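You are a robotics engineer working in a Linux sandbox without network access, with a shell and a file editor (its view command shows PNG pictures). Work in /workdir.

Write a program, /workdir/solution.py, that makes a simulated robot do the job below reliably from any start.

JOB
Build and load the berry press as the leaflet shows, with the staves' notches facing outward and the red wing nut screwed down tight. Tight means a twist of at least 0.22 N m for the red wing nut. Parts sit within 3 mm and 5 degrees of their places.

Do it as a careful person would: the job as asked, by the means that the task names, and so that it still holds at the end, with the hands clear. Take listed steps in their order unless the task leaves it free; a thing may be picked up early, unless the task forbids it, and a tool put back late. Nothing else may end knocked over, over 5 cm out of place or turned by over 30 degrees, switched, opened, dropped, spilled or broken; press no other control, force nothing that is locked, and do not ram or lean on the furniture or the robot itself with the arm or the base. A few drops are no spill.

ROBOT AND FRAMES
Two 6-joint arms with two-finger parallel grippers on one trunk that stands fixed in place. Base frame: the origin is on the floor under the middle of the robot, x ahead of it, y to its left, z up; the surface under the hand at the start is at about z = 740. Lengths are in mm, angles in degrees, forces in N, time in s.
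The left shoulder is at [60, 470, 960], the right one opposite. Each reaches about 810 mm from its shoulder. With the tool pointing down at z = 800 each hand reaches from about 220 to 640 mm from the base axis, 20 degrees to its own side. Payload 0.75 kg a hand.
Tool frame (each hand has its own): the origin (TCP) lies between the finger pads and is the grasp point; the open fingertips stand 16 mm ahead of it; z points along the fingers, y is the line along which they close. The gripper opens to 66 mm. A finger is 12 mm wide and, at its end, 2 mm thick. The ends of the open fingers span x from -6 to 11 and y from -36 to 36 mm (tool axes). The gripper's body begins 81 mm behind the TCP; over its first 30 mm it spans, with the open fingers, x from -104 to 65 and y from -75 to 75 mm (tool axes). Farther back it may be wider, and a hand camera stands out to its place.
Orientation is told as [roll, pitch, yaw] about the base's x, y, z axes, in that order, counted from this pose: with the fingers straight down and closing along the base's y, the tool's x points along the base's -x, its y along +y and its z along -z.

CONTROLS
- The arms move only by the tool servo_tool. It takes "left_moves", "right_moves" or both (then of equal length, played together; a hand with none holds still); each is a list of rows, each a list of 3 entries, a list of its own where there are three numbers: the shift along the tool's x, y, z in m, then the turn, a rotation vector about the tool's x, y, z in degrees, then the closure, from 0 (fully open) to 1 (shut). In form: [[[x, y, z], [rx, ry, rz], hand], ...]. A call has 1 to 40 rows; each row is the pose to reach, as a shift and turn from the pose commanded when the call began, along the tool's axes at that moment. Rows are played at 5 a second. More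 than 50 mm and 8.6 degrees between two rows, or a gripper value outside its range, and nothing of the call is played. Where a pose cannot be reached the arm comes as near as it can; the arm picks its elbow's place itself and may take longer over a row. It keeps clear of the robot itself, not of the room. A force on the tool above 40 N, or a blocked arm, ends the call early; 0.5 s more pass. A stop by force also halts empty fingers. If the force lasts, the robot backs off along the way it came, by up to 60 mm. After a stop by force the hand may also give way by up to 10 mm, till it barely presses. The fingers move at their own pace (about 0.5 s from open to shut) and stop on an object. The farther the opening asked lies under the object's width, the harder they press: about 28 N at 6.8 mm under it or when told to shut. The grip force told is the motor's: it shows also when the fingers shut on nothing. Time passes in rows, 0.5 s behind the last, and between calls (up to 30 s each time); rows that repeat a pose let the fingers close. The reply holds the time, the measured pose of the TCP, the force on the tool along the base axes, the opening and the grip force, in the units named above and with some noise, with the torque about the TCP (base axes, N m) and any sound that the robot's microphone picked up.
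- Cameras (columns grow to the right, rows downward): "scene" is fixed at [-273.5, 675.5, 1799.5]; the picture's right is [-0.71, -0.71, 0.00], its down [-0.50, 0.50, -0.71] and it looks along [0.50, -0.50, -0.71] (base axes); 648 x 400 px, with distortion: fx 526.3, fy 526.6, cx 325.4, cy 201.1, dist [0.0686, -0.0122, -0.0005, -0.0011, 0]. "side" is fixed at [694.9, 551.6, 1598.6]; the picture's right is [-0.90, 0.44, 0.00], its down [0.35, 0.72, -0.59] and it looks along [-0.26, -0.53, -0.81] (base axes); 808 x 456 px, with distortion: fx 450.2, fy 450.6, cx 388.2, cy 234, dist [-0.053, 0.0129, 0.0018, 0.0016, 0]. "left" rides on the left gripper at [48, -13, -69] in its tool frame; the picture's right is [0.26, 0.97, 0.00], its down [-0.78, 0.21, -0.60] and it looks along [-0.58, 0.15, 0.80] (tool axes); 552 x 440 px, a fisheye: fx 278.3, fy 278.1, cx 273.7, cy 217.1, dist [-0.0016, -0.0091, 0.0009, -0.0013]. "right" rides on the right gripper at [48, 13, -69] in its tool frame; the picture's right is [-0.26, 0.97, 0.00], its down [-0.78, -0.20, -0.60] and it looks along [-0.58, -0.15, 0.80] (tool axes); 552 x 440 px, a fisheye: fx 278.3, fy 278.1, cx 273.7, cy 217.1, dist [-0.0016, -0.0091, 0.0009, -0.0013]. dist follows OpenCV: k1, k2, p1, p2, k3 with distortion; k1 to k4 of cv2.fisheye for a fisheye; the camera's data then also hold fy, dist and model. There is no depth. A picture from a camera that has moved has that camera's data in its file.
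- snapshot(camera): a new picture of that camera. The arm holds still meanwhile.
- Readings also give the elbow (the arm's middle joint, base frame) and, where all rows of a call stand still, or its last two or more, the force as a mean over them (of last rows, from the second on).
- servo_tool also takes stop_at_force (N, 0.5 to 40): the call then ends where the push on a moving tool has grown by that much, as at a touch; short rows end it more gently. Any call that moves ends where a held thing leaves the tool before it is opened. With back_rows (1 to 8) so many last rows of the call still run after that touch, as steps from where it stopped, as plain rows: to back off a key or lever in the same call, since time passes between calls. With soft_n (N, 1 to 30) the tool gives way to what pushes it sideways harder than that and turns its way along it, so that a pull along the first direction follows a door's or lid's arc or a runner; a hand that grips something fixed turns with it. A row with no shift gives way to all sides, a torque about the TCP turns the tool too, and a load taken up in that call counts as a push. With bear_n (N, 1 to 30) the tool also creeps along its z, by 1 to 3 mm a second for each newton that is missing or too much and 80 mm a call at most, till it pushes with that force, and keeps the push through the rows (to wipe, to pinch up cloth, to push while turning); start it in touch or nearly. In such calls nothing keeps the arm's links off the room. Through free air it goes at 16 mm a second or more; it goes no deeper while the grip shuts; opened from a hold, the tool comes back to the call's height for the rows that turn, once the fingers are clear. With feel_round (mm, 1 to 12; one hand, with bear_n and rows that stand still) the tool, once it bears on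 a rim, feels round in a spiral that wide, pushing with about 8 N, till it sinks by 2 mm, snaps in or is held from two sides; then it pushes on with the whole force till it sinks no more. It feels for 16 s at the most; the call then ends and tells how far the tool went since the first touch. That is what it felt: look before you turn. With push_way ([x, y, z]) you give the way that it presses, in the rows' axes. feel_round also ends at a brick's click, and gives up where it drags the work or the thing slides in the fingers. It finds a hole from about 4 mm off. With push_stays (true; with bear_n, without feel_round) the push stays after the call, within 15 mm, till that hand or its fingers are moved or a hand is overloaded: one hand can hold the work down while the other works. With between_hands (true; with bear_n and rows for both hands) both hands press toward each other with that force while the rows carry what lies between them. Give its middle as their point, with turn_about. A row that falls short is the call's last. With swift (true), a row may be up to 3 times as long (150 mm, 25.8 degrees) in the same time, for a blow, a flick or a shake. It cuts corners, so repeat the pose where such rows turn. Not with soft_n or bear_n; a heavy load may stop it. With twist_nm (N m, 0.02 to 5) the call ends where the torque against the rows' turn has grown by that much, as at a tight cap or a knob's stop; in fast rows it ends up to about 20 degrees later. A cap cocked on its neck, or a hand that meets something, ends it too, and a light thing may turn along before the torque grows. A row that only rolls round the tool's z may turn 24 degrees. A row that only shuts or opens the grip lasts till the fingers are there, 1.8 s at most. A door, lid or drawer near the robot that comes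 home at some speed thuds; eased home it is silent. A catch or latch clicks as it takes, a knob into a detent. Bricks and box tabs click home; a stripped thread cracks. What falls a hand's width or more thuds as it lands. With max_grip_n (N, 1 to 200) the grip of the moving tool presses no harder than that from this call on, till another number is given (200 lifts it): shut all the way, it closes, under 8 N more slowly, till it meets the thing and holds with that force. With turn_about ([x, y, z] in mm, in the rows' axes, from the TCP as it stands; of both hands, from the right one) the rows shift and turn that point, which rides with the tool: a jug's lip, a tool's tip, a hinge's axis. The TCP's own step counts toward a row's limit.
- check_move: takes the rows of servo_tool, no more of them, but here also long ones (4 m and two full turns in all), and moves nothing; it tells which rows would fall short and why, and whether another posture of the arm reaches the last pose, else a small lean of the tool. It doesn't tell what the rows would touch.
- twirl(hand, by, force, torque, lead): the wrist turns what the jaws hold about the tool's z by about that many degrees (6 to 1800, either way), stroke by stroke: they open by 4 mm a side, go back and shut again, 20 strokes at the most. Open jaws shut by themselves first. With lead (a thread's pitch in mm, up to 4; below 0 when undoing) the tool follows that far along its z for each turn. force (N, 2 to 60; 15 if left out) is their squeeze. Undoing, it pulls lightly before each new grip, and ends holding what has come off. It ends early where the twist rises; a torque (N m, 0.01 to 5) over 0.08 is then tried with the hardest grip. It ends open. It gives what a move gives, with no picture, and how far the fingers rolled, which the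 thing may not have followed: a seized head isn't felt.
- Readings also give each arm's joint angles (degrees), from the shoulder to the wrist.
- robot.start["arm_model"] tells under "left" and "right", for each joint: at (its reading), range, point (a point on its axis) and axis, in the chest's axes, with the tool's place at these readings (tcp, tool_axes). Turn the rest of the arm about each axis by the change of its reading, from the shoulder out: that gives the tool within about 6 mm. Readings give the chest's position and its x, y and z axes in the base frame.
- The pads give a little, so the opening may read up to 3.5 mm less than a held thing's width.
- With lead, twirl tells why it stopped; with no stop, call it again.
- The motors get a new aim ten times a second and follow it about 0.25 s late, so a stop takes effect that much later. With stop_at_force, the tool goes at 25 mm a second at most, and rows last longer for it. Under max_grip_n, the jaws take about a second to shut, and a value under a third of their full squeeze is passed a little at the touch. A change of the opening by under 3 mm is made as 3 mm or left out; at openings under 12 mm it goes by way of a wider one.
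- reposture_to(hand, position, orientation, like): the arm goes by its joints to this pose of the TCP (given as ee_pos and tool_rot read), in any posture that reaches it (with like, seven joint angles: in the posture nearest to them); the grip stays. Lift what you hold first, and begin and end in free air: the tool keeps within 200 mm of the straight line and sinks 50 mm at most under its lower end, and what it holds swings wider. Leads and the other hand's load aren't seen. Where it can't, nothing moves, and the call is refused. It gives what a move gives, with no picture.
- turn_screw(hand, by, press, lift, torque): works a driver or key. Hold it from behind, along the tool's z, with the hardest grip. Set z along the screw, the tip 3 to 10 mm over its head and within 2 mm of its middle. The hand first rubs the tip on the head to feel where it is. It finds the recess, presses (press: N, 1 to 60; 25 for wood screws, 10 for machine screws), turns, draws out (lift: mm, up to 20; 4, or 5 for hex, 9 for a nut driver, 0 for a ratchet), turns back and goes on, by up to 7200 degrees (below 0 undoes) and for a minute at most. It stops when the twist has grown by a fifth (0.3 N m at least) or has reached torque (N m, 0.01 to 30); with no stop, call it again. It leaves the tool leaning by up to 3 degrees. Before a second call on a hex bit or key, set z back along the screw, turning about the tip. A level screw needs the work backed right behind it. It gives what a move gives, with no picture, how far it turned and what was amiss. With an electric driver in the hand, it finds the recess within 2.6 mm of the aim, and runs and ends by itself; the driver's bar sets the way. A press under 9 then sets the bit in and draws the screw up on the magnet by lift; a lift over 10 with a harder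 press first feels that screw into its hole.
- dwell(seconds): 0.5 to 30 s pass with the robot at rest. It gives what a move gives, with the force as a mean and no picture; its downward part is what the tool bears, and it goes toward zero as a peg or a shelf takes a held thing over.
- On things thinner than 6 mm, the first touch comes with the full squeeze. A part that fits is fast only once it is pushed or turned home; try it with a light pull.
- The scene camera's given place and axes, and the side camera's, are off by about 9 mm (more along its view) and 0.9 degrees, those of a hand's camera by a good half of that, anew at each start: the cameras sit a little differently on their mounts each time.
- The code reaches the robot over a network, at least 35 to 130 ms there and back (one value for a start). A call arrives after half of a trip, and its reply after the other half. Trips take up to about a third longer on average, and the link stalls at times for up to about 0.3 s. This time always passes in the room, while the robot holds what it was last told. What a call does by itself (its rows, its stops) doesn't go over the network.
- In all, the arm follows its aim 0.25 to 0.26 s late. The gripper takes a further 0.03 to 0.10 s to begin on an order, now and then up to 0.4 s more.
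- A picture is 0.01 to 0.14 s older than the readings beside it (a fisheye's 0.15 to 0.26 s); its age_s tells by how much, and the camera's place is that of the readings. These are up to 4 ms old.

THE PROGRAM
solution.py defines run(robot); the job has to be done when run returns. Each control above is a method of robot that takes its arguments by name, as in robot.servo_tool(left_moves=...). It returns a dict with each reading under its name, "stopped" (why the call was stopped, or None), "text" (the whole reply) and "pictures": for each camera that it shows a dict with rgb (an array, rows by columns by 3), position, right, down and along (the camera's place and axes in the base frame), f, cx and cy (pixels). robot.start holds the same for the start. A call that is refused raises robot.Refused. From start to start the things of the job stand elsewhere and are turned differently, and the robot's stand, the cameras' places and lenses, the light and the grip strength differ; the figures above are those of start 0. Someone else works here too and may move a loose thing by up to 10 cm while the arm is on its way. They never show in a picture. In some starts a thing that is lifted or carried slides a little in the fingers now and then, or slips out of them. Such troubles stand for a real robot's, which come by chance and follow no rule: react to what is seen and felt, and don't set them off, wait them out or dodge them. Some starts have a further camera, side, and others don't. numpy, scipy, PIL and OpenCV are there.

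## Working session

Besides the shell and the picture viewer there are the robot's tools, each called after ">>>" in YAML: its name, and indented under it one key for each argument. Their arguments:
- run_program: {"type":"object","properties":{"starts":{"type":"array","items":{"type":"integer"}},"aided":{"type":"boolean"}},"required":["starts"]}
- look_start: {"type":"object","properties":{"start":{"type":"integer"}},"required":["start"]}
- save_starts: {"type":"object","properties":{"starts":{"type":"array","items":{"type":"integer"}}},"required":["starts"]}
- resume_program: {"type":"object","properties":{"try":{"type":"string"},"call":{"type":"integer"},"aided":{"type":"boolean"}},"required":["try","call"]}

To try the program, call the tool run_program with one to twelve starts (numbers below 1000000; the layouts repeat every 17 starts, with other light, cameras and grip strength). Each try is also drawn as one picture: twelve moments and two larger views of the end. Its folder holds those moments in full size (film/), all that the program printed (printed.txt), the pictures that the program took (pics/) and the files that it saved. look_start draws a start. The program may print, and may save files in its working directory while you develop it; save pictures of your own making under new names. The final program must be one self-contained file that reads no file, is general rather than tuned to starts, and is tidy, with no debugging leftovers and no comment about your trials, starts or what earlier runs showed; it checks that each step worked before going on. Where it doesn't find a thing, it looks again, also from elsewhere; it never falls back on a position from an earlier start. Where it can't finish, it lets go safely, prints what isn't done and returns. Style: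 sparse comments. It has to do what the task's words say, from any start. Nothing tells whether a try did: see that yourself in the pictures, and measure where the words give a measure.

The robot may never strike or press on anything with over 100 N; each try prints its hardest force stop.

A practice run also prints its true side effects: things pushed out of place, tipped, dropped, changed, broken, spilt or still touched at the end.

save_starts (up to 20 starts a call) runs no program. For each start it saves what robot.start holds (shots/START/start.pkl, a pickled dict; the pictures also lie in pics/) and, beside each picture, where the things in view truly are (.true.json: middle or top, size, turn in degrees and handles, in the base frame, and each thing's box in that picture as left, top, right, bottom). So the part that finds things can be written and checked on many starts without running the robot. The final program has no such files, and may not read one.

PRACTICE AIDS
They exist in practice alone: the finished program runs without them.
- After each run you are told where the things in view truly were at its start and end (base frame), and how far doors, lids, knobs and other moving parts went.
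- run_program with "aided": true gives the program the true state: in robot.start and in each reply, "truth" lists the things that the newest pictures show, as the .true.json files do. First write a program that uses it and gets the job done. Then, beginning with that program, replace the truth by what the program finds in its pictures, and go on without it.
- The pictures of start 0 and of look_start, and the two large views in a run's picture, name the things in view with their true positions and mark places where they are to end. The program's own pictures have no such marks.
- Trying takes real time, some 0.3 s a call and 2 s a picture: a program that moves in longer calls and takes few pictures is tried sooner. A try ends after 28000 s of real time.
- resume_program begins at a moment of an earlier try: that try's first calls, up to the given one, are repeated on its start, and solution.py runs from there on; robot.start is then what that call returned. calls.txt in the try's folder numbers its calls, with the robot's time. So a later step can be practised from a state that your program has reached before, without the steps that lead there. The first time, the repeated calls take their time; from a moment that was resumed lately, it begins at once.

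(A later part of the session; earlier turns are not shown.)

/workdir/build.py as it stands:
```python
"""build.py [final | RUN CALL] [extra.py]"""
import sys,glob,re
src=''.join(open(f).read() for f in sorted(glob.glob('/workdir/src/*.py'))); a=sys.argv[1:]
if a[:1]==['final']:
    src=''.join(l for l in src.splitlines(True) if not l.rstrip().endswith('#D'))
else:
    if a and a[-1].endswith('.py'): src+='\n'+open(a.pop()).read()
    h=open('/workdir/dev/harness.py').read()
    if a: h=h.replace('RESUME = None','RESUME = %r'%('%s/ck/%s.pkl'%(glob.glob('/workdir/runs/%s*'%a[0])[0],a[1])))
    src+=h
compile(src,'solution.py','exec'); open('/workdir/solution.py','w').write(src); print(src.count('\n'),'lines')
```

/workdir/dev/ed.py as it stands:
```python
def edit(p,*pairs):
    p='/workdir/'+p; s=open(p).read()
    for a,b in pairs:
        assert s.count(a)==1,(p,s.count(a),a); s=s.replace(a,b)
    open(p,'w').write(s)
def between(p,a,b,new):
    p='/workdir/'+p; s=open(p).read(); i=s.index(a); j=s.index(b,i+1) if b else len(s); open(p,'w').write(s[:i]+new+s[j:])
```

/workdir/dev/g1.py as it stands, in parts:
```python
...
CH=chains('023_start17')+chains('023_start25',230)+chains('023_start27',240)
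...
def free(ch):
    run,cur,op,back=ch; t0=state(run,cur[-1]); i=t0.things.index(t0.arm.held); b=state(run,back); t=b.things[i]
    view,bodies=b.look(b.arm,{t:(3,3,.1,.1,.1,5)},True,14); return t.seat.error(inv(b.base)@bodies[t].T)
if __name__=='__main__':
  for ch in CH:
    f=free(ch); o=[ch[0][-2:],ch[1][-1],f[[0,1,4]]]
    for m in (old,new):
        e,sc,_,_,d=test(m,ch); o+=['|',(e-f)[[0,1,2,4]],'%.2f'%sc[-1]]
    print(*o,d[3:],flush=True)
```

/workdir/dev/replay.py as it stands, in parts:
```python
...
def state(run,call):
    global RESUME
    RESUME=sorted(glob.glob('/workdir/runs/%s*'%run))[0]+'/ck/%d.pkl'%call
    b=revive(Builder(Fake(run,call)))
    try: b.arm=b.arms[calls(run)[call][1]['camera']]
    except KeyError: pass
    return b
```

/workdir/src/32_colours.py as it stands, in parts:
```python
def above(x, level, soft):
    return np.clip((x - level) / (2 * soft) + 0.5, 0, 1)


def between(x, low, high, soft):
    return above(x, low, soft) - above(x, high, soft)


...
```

```bash
cd /workdir/dev; cat > e1.py <<'E'
from ed import *
between('src/32_colours.py',"    'berry'","    'beech'","""    'berry': lambda light, red, blue: between(red, 0.04, 0.74, 0.05) * above(blue, 0.12, 0.05) * above(red + blue + 0.15 * light, 0.27, 0.07),
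""")
edit('dev/g1.py',("  for ch in CH:\n    f=free(ch);","  for ch in CH:\n    try: f=free(ch); [state(ch[0],c) for c in ch[1]]\n    except EOFError: continue\n   "))
E
python3 e1.py; cd ..; python3 build.py; cd dev; python3 g1.py
```

```text
1945 lines
17 76 [-0.2 -2.9  4.2] | [-1.9  2.2 -3.9 -0.3] 0.49 | [-1.9  1.9 -4.  -0.9] 0.48 [0.4 0.2 1.7]
17 119 [-0.7 -1.2 -1.7] | [ 3.9  0.8 -6.2 -1.4] 0.62 | [ 3.3  0.9 -6.7 -2.7] 0.56 [-0.2 -3.1 -3.6]
17 147 [ 0.5 -0.9  0.8] | [-1.9 -0.7 -8.7  1.5] 0.52 | [-1.8 -0.7 -8.6  1.4] 0.55 [-0.5 -4.   1.4]
17 177 [-1.2 -0.5 -2.7] | [ 3.   1.5 -2.   1.9] 0.57 | [ 2.9  1.5 -2.1  1.7] 0.53 [-0.4 -3.2 -0. ]
17 217 [-0.   0.   0.5] | [ 0.5 -0.  -5.5  3.3] 0.46 | [-1.5  0.2 -3.7  2.2] 0.53 [-1.  -3.5  1.1]
17 248 [ 0.9 -1.5 -4.1] | [ 2.7  2.3 -5.2  1.2] 0.57 | [ 2.9  2.5 -5.6  1. ] 0.57 [-0.4 -3.7  0.7]
17 314 [ 2.3 -1.9 -3.5] | [ 2.   1.7 -3.4  0.7] 0.63 | [ 2.   1.7 -3.5  0.6] 0.61 [-0.4 -5.3 -1.1]
17 352 [ 2.7 -1.2 -0.4] | [-3.1  0.7 -5.5  2.2] 0.42 | [-4.   0.4 -4.4  2.4] 0.57 [-0.5 -1.6  3.3]
17 386 [ 1.3 -2.1 -3.2] | [ 1.6  2.6 -3.6  1.7] 0.56 | [ 1.7  2.7 -3.7  1.2] 0.54 [-0.7 -4.8 -0.1]
25 78 [ 2.5 -3.  -1.1] | [ 6.3 -1.  -3.8 -0.3] 0.46 | [ 7.   0.7 -4.2  2. ] 0.44 [ 1.  -3.9  2.3]
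25 103 [-0.7 -0.9  1.9] | [-0.9  2.1 -1.9 -1.6] 0.61 | [-1.6  2.9 -2.8 -1.7] 0.65 [0.8 0.2 0.8]
25 128 [ 0.6  1.6 -0.8] | [ 0.  -1.1 -1.5  0.9] 0.66 | [-0.3 -1.  -1.5  0.3] 0.67 [-0.4  0.8 -0. ]
25 160 [-0.3 -1.4 -1.3] | [ 0.8  1.2 -1.2 -0.1] 0.59 | [ 0.8  1.4 -1.2 -0.3] 0.58 [-1.4 -1.5 -0.4]
25 185 [-1.2  1.2  4.1] | [ 2.   0.5  0.2 -3.8] 0.68 | [ 2.1  0.6  0.1 -4.7] 0.68 [ 0.2 -2.4 -1.2]
25 221 [-1.9  1.3 -0.3] | [ 2.8 -1.5 -0.5 -2.5] 0.59 | [ 2.7 -1.6 -0.3 -3.5] 0.56 [-0.8  4.3 -1.7]
27 114 [-3.6  0.6  2.1] | [ 1.4 -1.3 -7.5  0.4] 0.49 | [ 1.5 -1.4 -7.3  0.5] 0.49 [ 0.6 -4.2  1.2]
27 234 [ 2.7 -0.4  0.5] | [2.7 1.  0.1 2.4] 0.25 | [ 0.2  1.6 -1.6  3.1] 0.25 [-2.  -5.8  1.6]
```

```bash
cd /workdir && ls && wc -l src/*.py
```

```text
build.py
dev
lg
pics
runs
shots
solution.py
src
start0
tmp
   89 src/10_geom.py
   37 src/15_kin.py
  137 src/18_shape.py
   41 src/20_shapes.py
   27 src/22_base.py
   73 src/24_parts.py
   48 src/30_view.py
   26 src/32_colours.py
  160 src/35_fit.py
  105 src/37_find.py
   44 src/38_calib.py
  182 src/40_arm.py
  155 src/45_plan.py
  236 src/50_bench.py
  133 src/55_planner.py
  191 src/60_hands.py
  195 src/70_job.py
 1879 total
```

```bash
cd /workdir && cat src/10_geom.py src/18_shape.py src/20_shapes.py src/22_base.py src/24_parts.py src/30_view.py src/32_colours.py
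```

```text
from collections import Counter
from functools import lru_cache, partial
from itertools import product

import numpy as np
import cv2
from scipy.optimize import least_squares
from scipy.spatial import ConvexHull, cKDTree
from scipy.spatial.transform import Rotation

TABLE = 740.0
EX, EY, EZ = np.eye(3)


# ---------------------------------------------------------------- geometry

def unit(v):
    v = np.asarray(v, float)
    return v / (np.linalg.norm(v, axis=-1, keepdims=True) + 1e-12)


def norm(v):
    return float(np.linalg.norm(v))


def wrap(a, period=360.0):
    return (a + period / 2) % period - period / 2


def heading(v):
    return float(np.degrees(np.arctan2(v[1], v[0])))


def polar(angle, r=1.0, z=0.0):
    return np.array([r * np.cos(np.radians(angle)), r * np.sin(np.radians(angle)), z])


def pose(x=0.0, y=0.0, z=0.0, yaw=0.0):
    T = turn(EZ * yaw)
    T[:3, 3] = x, y, z
    return T


def turn(rotvec):
    T = np.eye(4)
    T[:3, :3] = cv2.Rodrigues(np.radians(rotvec))[0]
    return T


def motion(d):
    """Pose from a shift (mm) and a rotation vector (degrees)."""
    T = turn(d[3:])
    T[:3, 3] = d[:3]
    return T


def offset(T):
    return np.r_[T[:3, 3], Rotation.from_matrix(T[:3, :3]).as_rotvec(degrees=True)]


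def inv(T):
    M = np.eye(4)
    M[:3, :3] = T[:3, :3].T
    M[:3, 3] = -T[:3, :3].T @ T[:3, 3]
    return M


def apply(T, P):
    return np.asarray(P, float) @ T[:3, :3].T + T[:3, 3]


def shifted(T, d):
    M = T.copy()
    M[:3, 3] += d
    return M


def yaw_of(T):
    return heading(T[:3, 0])


def lean_of(T):
    return float(np.degrees(np.arccos(np.clip(T[2, 2], -1, 1))))


def gap(A, B):
    """Distance and angle between two poses."""
    d = offset(inv(A) @ B)
    return norm(d[:3]), norm(d[3:])


# ---------------------------------------------------------------- shapes

class Shape:
    """Convex pieces and turned profiles, with points along their edges."""

    def __init__(self, colour=None):
        self.colour, self.cover = colour, self
        self.edges = np.zeros((0, 14))
        self.hulls, self.cones, self.corners, self.faces, self.skins = [], [], [], [], {}

    def add_edges(self, P, T, Na, Nb, crease, weight):
        n = len(P)
        cols = [np.broadcast_to(c, (n, 3)) for c in (P, T, Na, Nb)]
        self.edges = np.vstack([self.edges, np.c_[(*cols, np.full(n, crease), np.full(n, weight))]])

    def hull(self, points, step=4.0, weight=1.0, sharp=20.0, keep=None):
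        points = np.asarray(points, float)
        h = ConvexHull(points)
        self.hulls.append(h.equations[np.unique(h.equations.round(4), axis=0, return_index=True)[1]])
        self.corners.append(points[h.vertices])
        self.faces.extend(points[h.simplices])
        for i, tri in enumerate(h.simplices if weight else []):
            for k, j in enumerate(h.neighbors[i]):
                na, nb = h.equations[i, :3], h.equations[j, :3]
                if j < i or na @ nb > 0.9999:
                    continue
                a, b = points[np.delete(tri, k)]
                n = int(norm(b - a) / step + 0.7)
                if n and (keep is None or keep(a, b)):
                    P = a + np.outer((np.arange(n) + 0.5) / n, b - a)
                    self.add_edges(P, unit(b - a), na, nb, na @ nb < np.cos(np.radians(sharp)), weight)
        return self

    def box(self, x, y, z, at=np.eye(4), **options):
        return self.hull(apply(at, [(a, b, c) for a in x for b in y for c in z]), **options)

    def prism(self, section, x, at=np.eye(4), **options):
        """A section in y and z, drawn out along x."""
        return self.hull(apply(at, [(a, b, c) for a in x for b, c in section]), **options)

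    def lathe(self, profile, centre=(0.0, 0.0), step=4.0, weight=1.0, sharp=20.0, hide=()):
        """A closed profile of (r, z), counterclockwise, turned about an upright axis."""
        prof = np.asarray(profile, float)
        side = unit(np.roll(prof, -1, 0) - prof)
        normals = np.c_[side[:, 1], -side[:, 0]]
        for i, (r, z) in enumerate(prof):
            nxt = prof[(i + 1) % len(prof)]
            if max(r, nxt[0]) > 0:
                self.cones.append([*centre, r, z, *nxt, *normals[i], step, weight])
            if r > 0:
                n = int(2 * np.pi * r / step) + 6
                a = (np.arange(n) + 0.37 * i) * 2 * np.pi / n
                out = np.c_[np.cos(a), np.sin(a), 0 * a]
                P = out * r + [*centre, z]
                na, nb = (out * m[0] + EZ * m[1] for m in (normals[i - 1], normals[i]))
                self.corners.append(P[::max(1, n // 16)])
                if weight and i not in hide:
                    crease = normals[i - 1] @ normals[i] < np.cos(np.radians(sharp))
                    self.add_edges(P, np.cross(EZ, out), na, nb, crease, weight)
        return self

    def outline(self, eye):
        """Edge points that face the eye: place, direction, outward normal (0 at creases), weight."""
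        E = self.edges
        to_eye = unit(eye - E[:, :3])
        fa, fb = (E[:, 6:9] * to_eye).sum(1), (E[:, 9:12] * to_eye).sum(1)
        rim = fa * fb < 0
        ok = rim | ((E[:, 12] > 0) & (np.minimum(fa, fb) > 0))
        rows = [np.c_[E[:, :6], unit(E[:, 6:9] + E[:, 9:12]) * rim[:, None], E[:, 13]][ok]]
        for cx, cy, r0, z0, r1, z1, a, b, step, weight in self.cones:
            e = eye - [cx, cy, 0]
            c = (r0 - b * (e[2] - z0) / a) / np.hypot(e[0], e[1] + 1e-9) if a > 0.3 and weight else 2
            n = int(np.hypot(r1 - r0, z1 - z0) / step + 0.5)
            for s in (-1, 1) if abs(c) < 1 and n else ():
                out = polar(heading(e) + s * np.degrees(np.arccos(c)))
                p0, p1 = out * r0 + [cx, cy, z0], out * r1 + [cx, cy, z1]
                P = p0 + np.outer((np.arange(n) + 0.5) / n, p1 - p0)
                rows.append(np.c_[P, np.tile(np.r_[unit(p1 - p0), out * a + EZ * b, weight], (n, 1))])
        return np.vstack(rows)

    def hides(self, eye, P, slack=0.5):
        """Which of the points lie behind this shape as seen from the eye."""
        hidden = np.zeros(len(P), bool)
        D = P - eye
        length = np.linalg.norm(D, axis=1)
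        D = D / length[:, None]
        mid, size = self.ball()
        along = D @ (mid - eye)
        near = np.flatnonzero((norm(mid - eye) ** 2 - along ** 2 < size ** 2) & (length > along - size))
        D, end, hit = D[near], length[near] - slack, hidden[near]
        with np.errstate(divide='ignore', invalid='ignore'):
            for planes in self.hulls if len(near) else ():
                rate = D @ planes[:, :3].T
                t = -(planes[:, :3] @ eye + planes[:, 3] + 0.05) / rate
                enter, leave = np.where(rate < 0, t, 0).max(1), np.where(rate >= 0, t, 1e9).min(1)
                hit |= enter < np.minimum(leave, end)
            for cx, cy, r0, z0, r1, z1, a, b, _, _ in self.cones if len(near) else ():
                e = eye - [cx, cy, 0]
                if abs(a) < 1e-6:
                    roots = [(z0 - e[2]) / D[:, 2]]
                else:
                    k, m = r0 - b * (e[2] - z0) / a, -b * D[:, 2] / a
                    A, B = (D[:, :2] ** 2).sum(1) - m * m, D[:, :2] @ e[:2] - k * m
                    root = np.sqrt(B * B - A * (e[:2] @ e[:2] - k * k) - 1e-3)
                    roots = [(-B - root) / A, (-B + root) / A]
                for t in roots:
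                    X = e + D * t[:, None]
                    s = (np.hypot(X[:, 0], X[:, 1]) - r0) / (r1 - r0) if abs(a) < 1e-6 else (X[:, 2] - z0) / (z1 - z0)
                    hit |= (t > 0) & (t < end - slack) & (s >= 0) & (s <= 1)
        hidden[near] = hit
        return hidden

    def ball(self):
        if not hasattr(self, 'points'):
            self.points = np.vstack(self.corners)
            self.middle = (self.points.min(0) + self.points.max(0)) / 2
            self.size = np.linalg.norm(self.points - self.middle, axis=1).max() + 2
        return self.middle, self.size

    def skin(self, step):
        """Points all over the surface, about a step apart."""
        if step not in self.skins:
            P = []
            for a, b, c in self.faces:
                n = int(max(norm(a - b), norm(b - c), norm(c - a)) / step * 1.5) + 1
                u, v = np.triu_indices(n + 1)
                P.append(a + np.outer(u, b - c) / n + np.outer(v, c - a) / n)
            for cx, cy, r0, z0, r1, z1, *_ in self.cones:
                for r, z in np.linspace((r0, z0), (r1, z1), int(np.hypot(r1 - r0, z1 - z0) / step) + 2):
                    a = np.linspace(0, 2 * np.pi, int(2 * np.pi * r / step) + 2)
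                    P.append(np.c_[cx + r * np.cos(a), cy + r * np.sin(a), z + 0 * a])
            P = np.vstack(P)
            P = P[np.argsort(-np.linalg.norm(P - self.ball()[0], axis=1))]
            self.skins[step] = P[np.unique(np.floor(P / step), axis=0, return_index=True)[1]]
        return self.skins[step]


def finger_shape(side):
    def points(rows):
        return [(x, side * y, z) for x, y, z in rows]
    blade = [(8.8, 0, 16), (-0.9, 0, 16), (8.8, 2.1, 16), (-0.9, 2.1, 16),
             (20.2, 5.7, -42), (20.2, 27.8, -42), (-25.8, 6.9, -54), (-25.8, 26, -54)]
    shape = Shape('dark').hull(points(blade), step=1.5, sharp=120, keep=lambda a, b: max(a[2], b[2]) > 0)
    swollen = [(x + np.sign(x - 4), y + (1 if i % 2 * (i > 3) or i in (2, 3) else -1), z + 1) for i, (x, y, z) in enumerate(blade)]
    shape.cover = Shape().hull(points(swollen), weight=0)
    knuckle = [(21, -41), (26, -46), (28, -54), (25, -61), (20, -80), (-26, -80), (-27, -52)]
    shape.cover.hull(points([(x, y, z) for x, z in knuckle for y in (4.5, 29)]), weight=0)
    return shape


FINGERS = {side: finger_shape(side) for side in (-1, 1)}


def fingers(width, **options):
    return [Body(FINGERS[side], pose(y=side * width / 2), **options) for side in (-1, 1)]


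def hand_shape(side):
    body = Shape().box((-26, 26), (-76, 76), (-112, -76), weight=0).box((-104, -20), (-24, 24), (-140, -92), weight=0)
    return body.box((25, 68), (side * 3, side * 25), (-95, -66), weight=0).box((-35, 35), (-35, 35), (-235, -110), weight=0)


HANDS = {'left': hand_shape(-1), 'right': hand_shape(1)}


@lru_cache(None)
def hand_cloud(side, width):
    """Points on the gripper's body and its fingers, in the tool's frame; a narrow gap between the fingers counts as solid."""
    clouds = [HANDS[side].skin(7)]
    for way, finger in FINGERS.items():
        tip, rest = finger.skin(2), finger.cover.skin(5)
        points = np.vstack([tip[tip[:, 2] > -25], rest[rest[:, 2] <= -25]])
        clouds.append(points + EY * way * width / 2)
    if width < 26:
        clouds.append(points[::3] * [1, 0, 1])
    return np.vstack(clouds)


def base_shape():
    s = Shape('green').lathe([(0, 39.7), (91.6, 39.7), (93.5, 46), (97, 62), (91.5, 62), (91.5, FLOOR), (0, FLOOR)], hide=(5,), sharp=40)
    top, slant = 67.3, np.tan(np.radians(18))
    for k in range(10):
        at = pose(yaw=18 + 36 * k)
        wall = [(77.3, FLOOR), (77.3, top), (72.1, top), (70.2, 64.6), (70.2, FLOOR)]
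        s.hull(apply(at, [(r, side * r * slant, z) for side in (-1, 1) for r, z in wall]), sharp=35,
               keep=lambda a, b: min(a[2], b[2]) > 60 and norm(a - b) > 20)
        lip = [(50.6, FLOOR), (50.6, top), (54.2, top), (55.2, 65.5), (55.2, FLOOR)]
        s.hull(apply(at, [(r, y, z) for y in (-10, 10) for r, z in lip]), sharp=35, keep=lambda a, b: max(a[2], b[2]) > 60)
        wedge = [(59, 3.2, FLOOR), (59, 3.2, 64), (59.6, 2.2, top), (73.4, 7.9, FLOOR), (73.4, 7.9, 64), (73.4, 6.7, top)]
        s.hull(apply(pose(yaw=36 * k), [(r, side * y, z) for side in (-1, 1) for r, y, z in wedge]), sharp=35,
               keep=lambda a, b: min(a[2], b[2]) > 66)
    s.prism([(-9.1, FLOOR), (9.1, FLOOR), (6.4, 57.4), (-6.4, 57.4)], (-46, 46))
    leg = [(105.7, 10, 2.5), (88, 10, 2.5), (76.6, 12.8, 39.7), (50, 12.8, 39.7)]
    for a in (90, 210, 330):
        s.hull(apply(pose(yaw=a), [(r, side * y, z) for side in (-1, 1) for r, y, z in leg]), keep=lambda a, b: min(a[2], b[2]) < 30)
    return s


FLOOR, SPINDLE_TOP = 50.0, 216.0
BASE = base_shape()
SPINDLE = Shape('steel').lathe([(0, 57), (6.9, 57), (6.9, SPINDLE_TOP - 4), (3.9, SPINDLE_TOP), (0, SPINDLE_TOP)], hide=(1,))
PRESS = [(BASE, np.eye(4)), (SPINDLE, np.eye(4))]
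SPOUT = Shape().box((-8, 8), (-127, -85), (15, 50), weight=0)


def arc(r, y, n):
    a = np.degrees(np.arcsin(y / r))
    return [polar(b, r)[:2] for b in np.linspace(a, 180 - a, n)]


def stave_shape():
    trunk = [(a * x, b * y, z) for a in (-1, 1) for b in (-1, 1) for x, y, z in ((13.6, 6.2, 0), (14.5, 7, 5), (14.5, 7, 77.6))]
    tenon = [(14.5, -7, 77.6), (14.5, 1.6, 77.6), (14.5, 1.6, 90), (13.3, -1.8, 95), (13.3, -6.8, 95), (14.5, -7, 90)]
    s = Shape('oak').hull(trunk, step=2, sharp=40)
    return s.hull([(a * x, y, z) for a in (-1, 1) for x, y, z in tenon], step=2, sharp=40)


def hoop_shape(Ri=67, Ro=73, H=16, L=91.5, lw=10.2, Rc=68.5, zc=7):
    s = Shape('green').lathe([(Rc, 0), (Ro, 0), (Ro, H), (Ri, H), (Ri, zc)], sharp=50)
    for side in (-1, 1):
        s.box((side * (Ro - 1), side * L), (-lw, lw), (0, H), step=2.5)
    return s


def bag_shape(R=47.7, y0=10.7, H=59.1, zc=52, Rt=45.4, yt=12.1, zb=10.1, Rb=44.4):
    rings = ((Rb, y0 + 1, 0), (R, y0, zb), (R, y0, zc), (Rt, yt, H))
    return Shape('berry').hull([(x, y - 29.5, z) for r, flat, z in rings for x, y in arc(r, flat, 17)], step=3, sharp=80)


def board_shape(R=53, H=13.7, ky=28, kr=7.8, kb=5.8, kh=40, y0=0.3, hr=9):
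    s = Shape('beech')
    outer, inner = arc(R, y0, 25), arc(hr, y0, 5)
    for k in range(4):
        s.hull([(x, y - 26.5, z) for x, y in outer[6 * k:6 * k + 7] + inner[k:k + 2] for z in (0, H)], step=3, sharp=40,
               keep=lambda a, b: norm(a - b) < 30 or max(a[1], b[1]) < -26)
    return s.lathe([(0, H), (kb, H), (kr, kh), (0, kh)], centre=(0, ky - 26.5), step=2, hide=(1,))


def block_shape():
    return Shape('walnut').box((-11.1, 11.1), (-27.1, 27.1), (0.9, 35.1), step=2.5)


def plate_shape(R=37.6, t=5.5, rb=15.8, H=19.5, rh=7.6):
    s = Shape('grey').lathe([(rh, t - 0.5), (R, t - 0.5), (R, t), (rb, t), (rb, H), (rh, H)], step=2.5, hide=(0,))
    return s.lathe([(rh, 0), (R - 1, 0), (R - 1, t - 1), (rh, t - 1)], weight=0)


def nut_shape(R=16.6, H=24.8, rh=6.7, L=44.5, t=5.3, z0=5.4, z1=24.4, ze=13.8, xe=33):
    s = Shape('red').lathe([(rh, 0), (R, 0), (R, H), (rh, H)], step=2.5)
    for side in (-1, 1):
        s.hull([(side * x, y, z) for y in (-t, t) for x, z in ((14, z0), (xe, z0), (L, ze), (L, z1), (14, z1))], step=2.5, sharp=50)
    return s


class Kind:
    """A kind of part, or a group of them: shape, the turn after which it looks the same, and its level as supplied."""

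    def __init__(self, name, shape, period, level=TABLE, slots=(np.eye(4),)):
        self.name, self.shape, self.period, self.level = name, shape, period, level
        self.parts = [(shape, at) for at in slots]
        corners = np.vstack([apply(at, np.vstack(shape.corners)) for at in slots])
        self.middle = (corners.min(0) + corners.max(0)) / 2
        self.radius = np.linalg.norm(corners - self.middle, axis=1).max()


BAG = Kind('pulp bag', bag_shape(), 360, TABLE + 4)
STAVE = Kind('stave', stave_shape(), 360, TABLE + 8)
HOOP = Kind('hoop', hoop_shape(), 180)
BOARD = Kind('half board', board_shape(), 360)
BLOCK = Kind('block', block_shape(), 180)
PLATE = Kind('plate', plate_shape(), 15)
NUT = Kind('wing nut', nut_shape(), 180)
BAG_PAIR = Kind('tray', BAG.shape, 180, BAG.level, [pose(yaw=a) @ pose(y=35) for a in (0, 180)])
STAVE_ROWS = Kind('rack', STAVE.shape, 360, STAVE.level, [pose(x, y) for y in (30, -30) for x in range(-88, 89, 44)])
RACK = Kind('rack', Shape().box((-117, 117), (-47, 47), (-8, 11), weight=0), 180)
TRAY = Kind('tray', Shape().box((-68, 68), (-77, 77), (-4, 12), weight=0), 180)


# ---------------------------------------------------------------- pictures

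class Lens:
    def __init__(self, pic):
        self.f = np.array([pic['f'], pic.get('fy', pic['f'])])
        self.c = np.array([pic['cx'], pic['cy']])
        self.k = np.asarray(pic.get('dist', np.zeros(5)), float)
        self.fisheye = pic.get('model') == 'fisheye'
        self.size = np.array(pic['rgb'].shape[1::-1])

    def project(self, Q):
        k = self.k
        r = np.hypot(Q[..., 0], Q[..., 1]) + 1e-9
        if self.fisheye:
            a = np.minimum(np.arctan2(r, Q[..., 2]), 1.5)
            m = a * (1 + a ** 2 * (k[0] + a ** 2 * (k[1] + a ** 2 * (k[2] + a ** 2 * k[3]))))
        else:
            a = np.minimum(r / np.maximum(Q[..., 2], 1e-3), 1.5)
            m = a * (1 + a ** 2 * (k[0] + a ** 2 * k[1]))
        return Q[..., :2] * (m / r)[..., None] * self.f + self.c

    def rays(self, uv):
        K = np.array([[self.f[0], 0, self.c[0]], [0, self.f[1], self.c[1]], [0, 0, 1]])
        undistort = cv2.fisheye.undistortPoints if self.fisheye else cv2.undistortPoints
        xy = undistort(np.asarray(uv, float).reshape(-1, 1, 2), K, self.k).reshape(-1, 2)
        return unit(np.c_[xy, np.ones(len(xy))])

    def inside(self, uv, margin=3):
        ok = (uv > margin).all(-1) & (uv < self.size - 1 - margin).all(-1)
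        return ok & (np.linalg.norm((uv - self.c) / self.f, axis=-1) < 1.0) if self.fisheye else ok


def camera_pose(pic):
    T = np.eye(4)
    T[:3, :3] = Rotation.from_matrix(np.array([pic['right'], pic['down'], pic['along']]).T).as_matrix()
    T[:3, 3] = pic['position']
    return T


def sample(image, uv):
    uv = np.asarray(uv, np.float32)
    flat = uv.reshape(-1, 2)
    rows = -(-len(flat) // 1024)
    grid = np.resize(flat, (max(rows, 1), 1024, 2)) if len(flat) else np.zeros((1, 1024, 2), np.float32)
    out = cv2.remap(image, grid, None, cv2.INTER_LINEAR, borderMode=cv2.BORDER_REPLICATE)
    return out.reshape(-1, *image.shape[2:])[:len(flat)].reshape(*uv.shape[:-1], *image.shape[2:])


def above(x, level, soft):
    return np.clip((x - level) / (2 * soft) + 0.5, 0, 1)


def between(x, low, high, soft):
    return above(x, low, soft) - above(x, high, soft)


# Tones are logarithms, counted from the table's colour.
COLOURS = {
    'green': lambda light, red, blue: above(-red, 0.22, 0.08),
    'dark': lambda light, red, blue: above(-light, 0.5, 0.25),
    'steel': lambda light, red, blue: 0.5 + 0 * light,
    'oak': lambda light, red, blue: above(red, 0.16, 0.05) * above(-blue, 0.1, 0.06),
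    'glossy oak': lambda light, red, blue: between(red, 0.13, 0.6, 0.07),
    'tan': lambda light, red, blue: above(red, 0.05, 0.08) * (1 - above(red + blue, 0.42, 0.08)),
    'walnut': lambda light, red, blue: between(red, 0.19, 0.55, 0.05) * between(blue, -0.3, 0.08, 0.05),
    'red': lambda light, red, blue: above(red - blue, 0.4, 0.1) * above(red, 0.55, 0.1),
    'berry': lambda light, red, blue: between(red, 0.04, 0.74, 0.05) * above(blue, 0.12, 0.05) * above(red + blue + 0.15 * light, 0.27, 0.07),
    'beech': lambda light, red, blue: above(red - blue + np.maximum(0.17 * light, 0.35 * light), 0.085, 0.07) * above(-red, -0.21, 0.04),
    'grey': lambda light, red, blue: above(blue - red, 0.11, 0.05) * between(red, -0.2, 0.08, 0.04),
    'table': lambda light, red, blue: between(red, -0.08, 0.1, 0.02) * between(blue, -0.18, 0.11, 0.02) * above(light, -0.9, 0.1),
    'paper': lambda light, red, blue: above(blue - red, 0.16, 0.04) * above(light, -0.5, 0.1),
}
```

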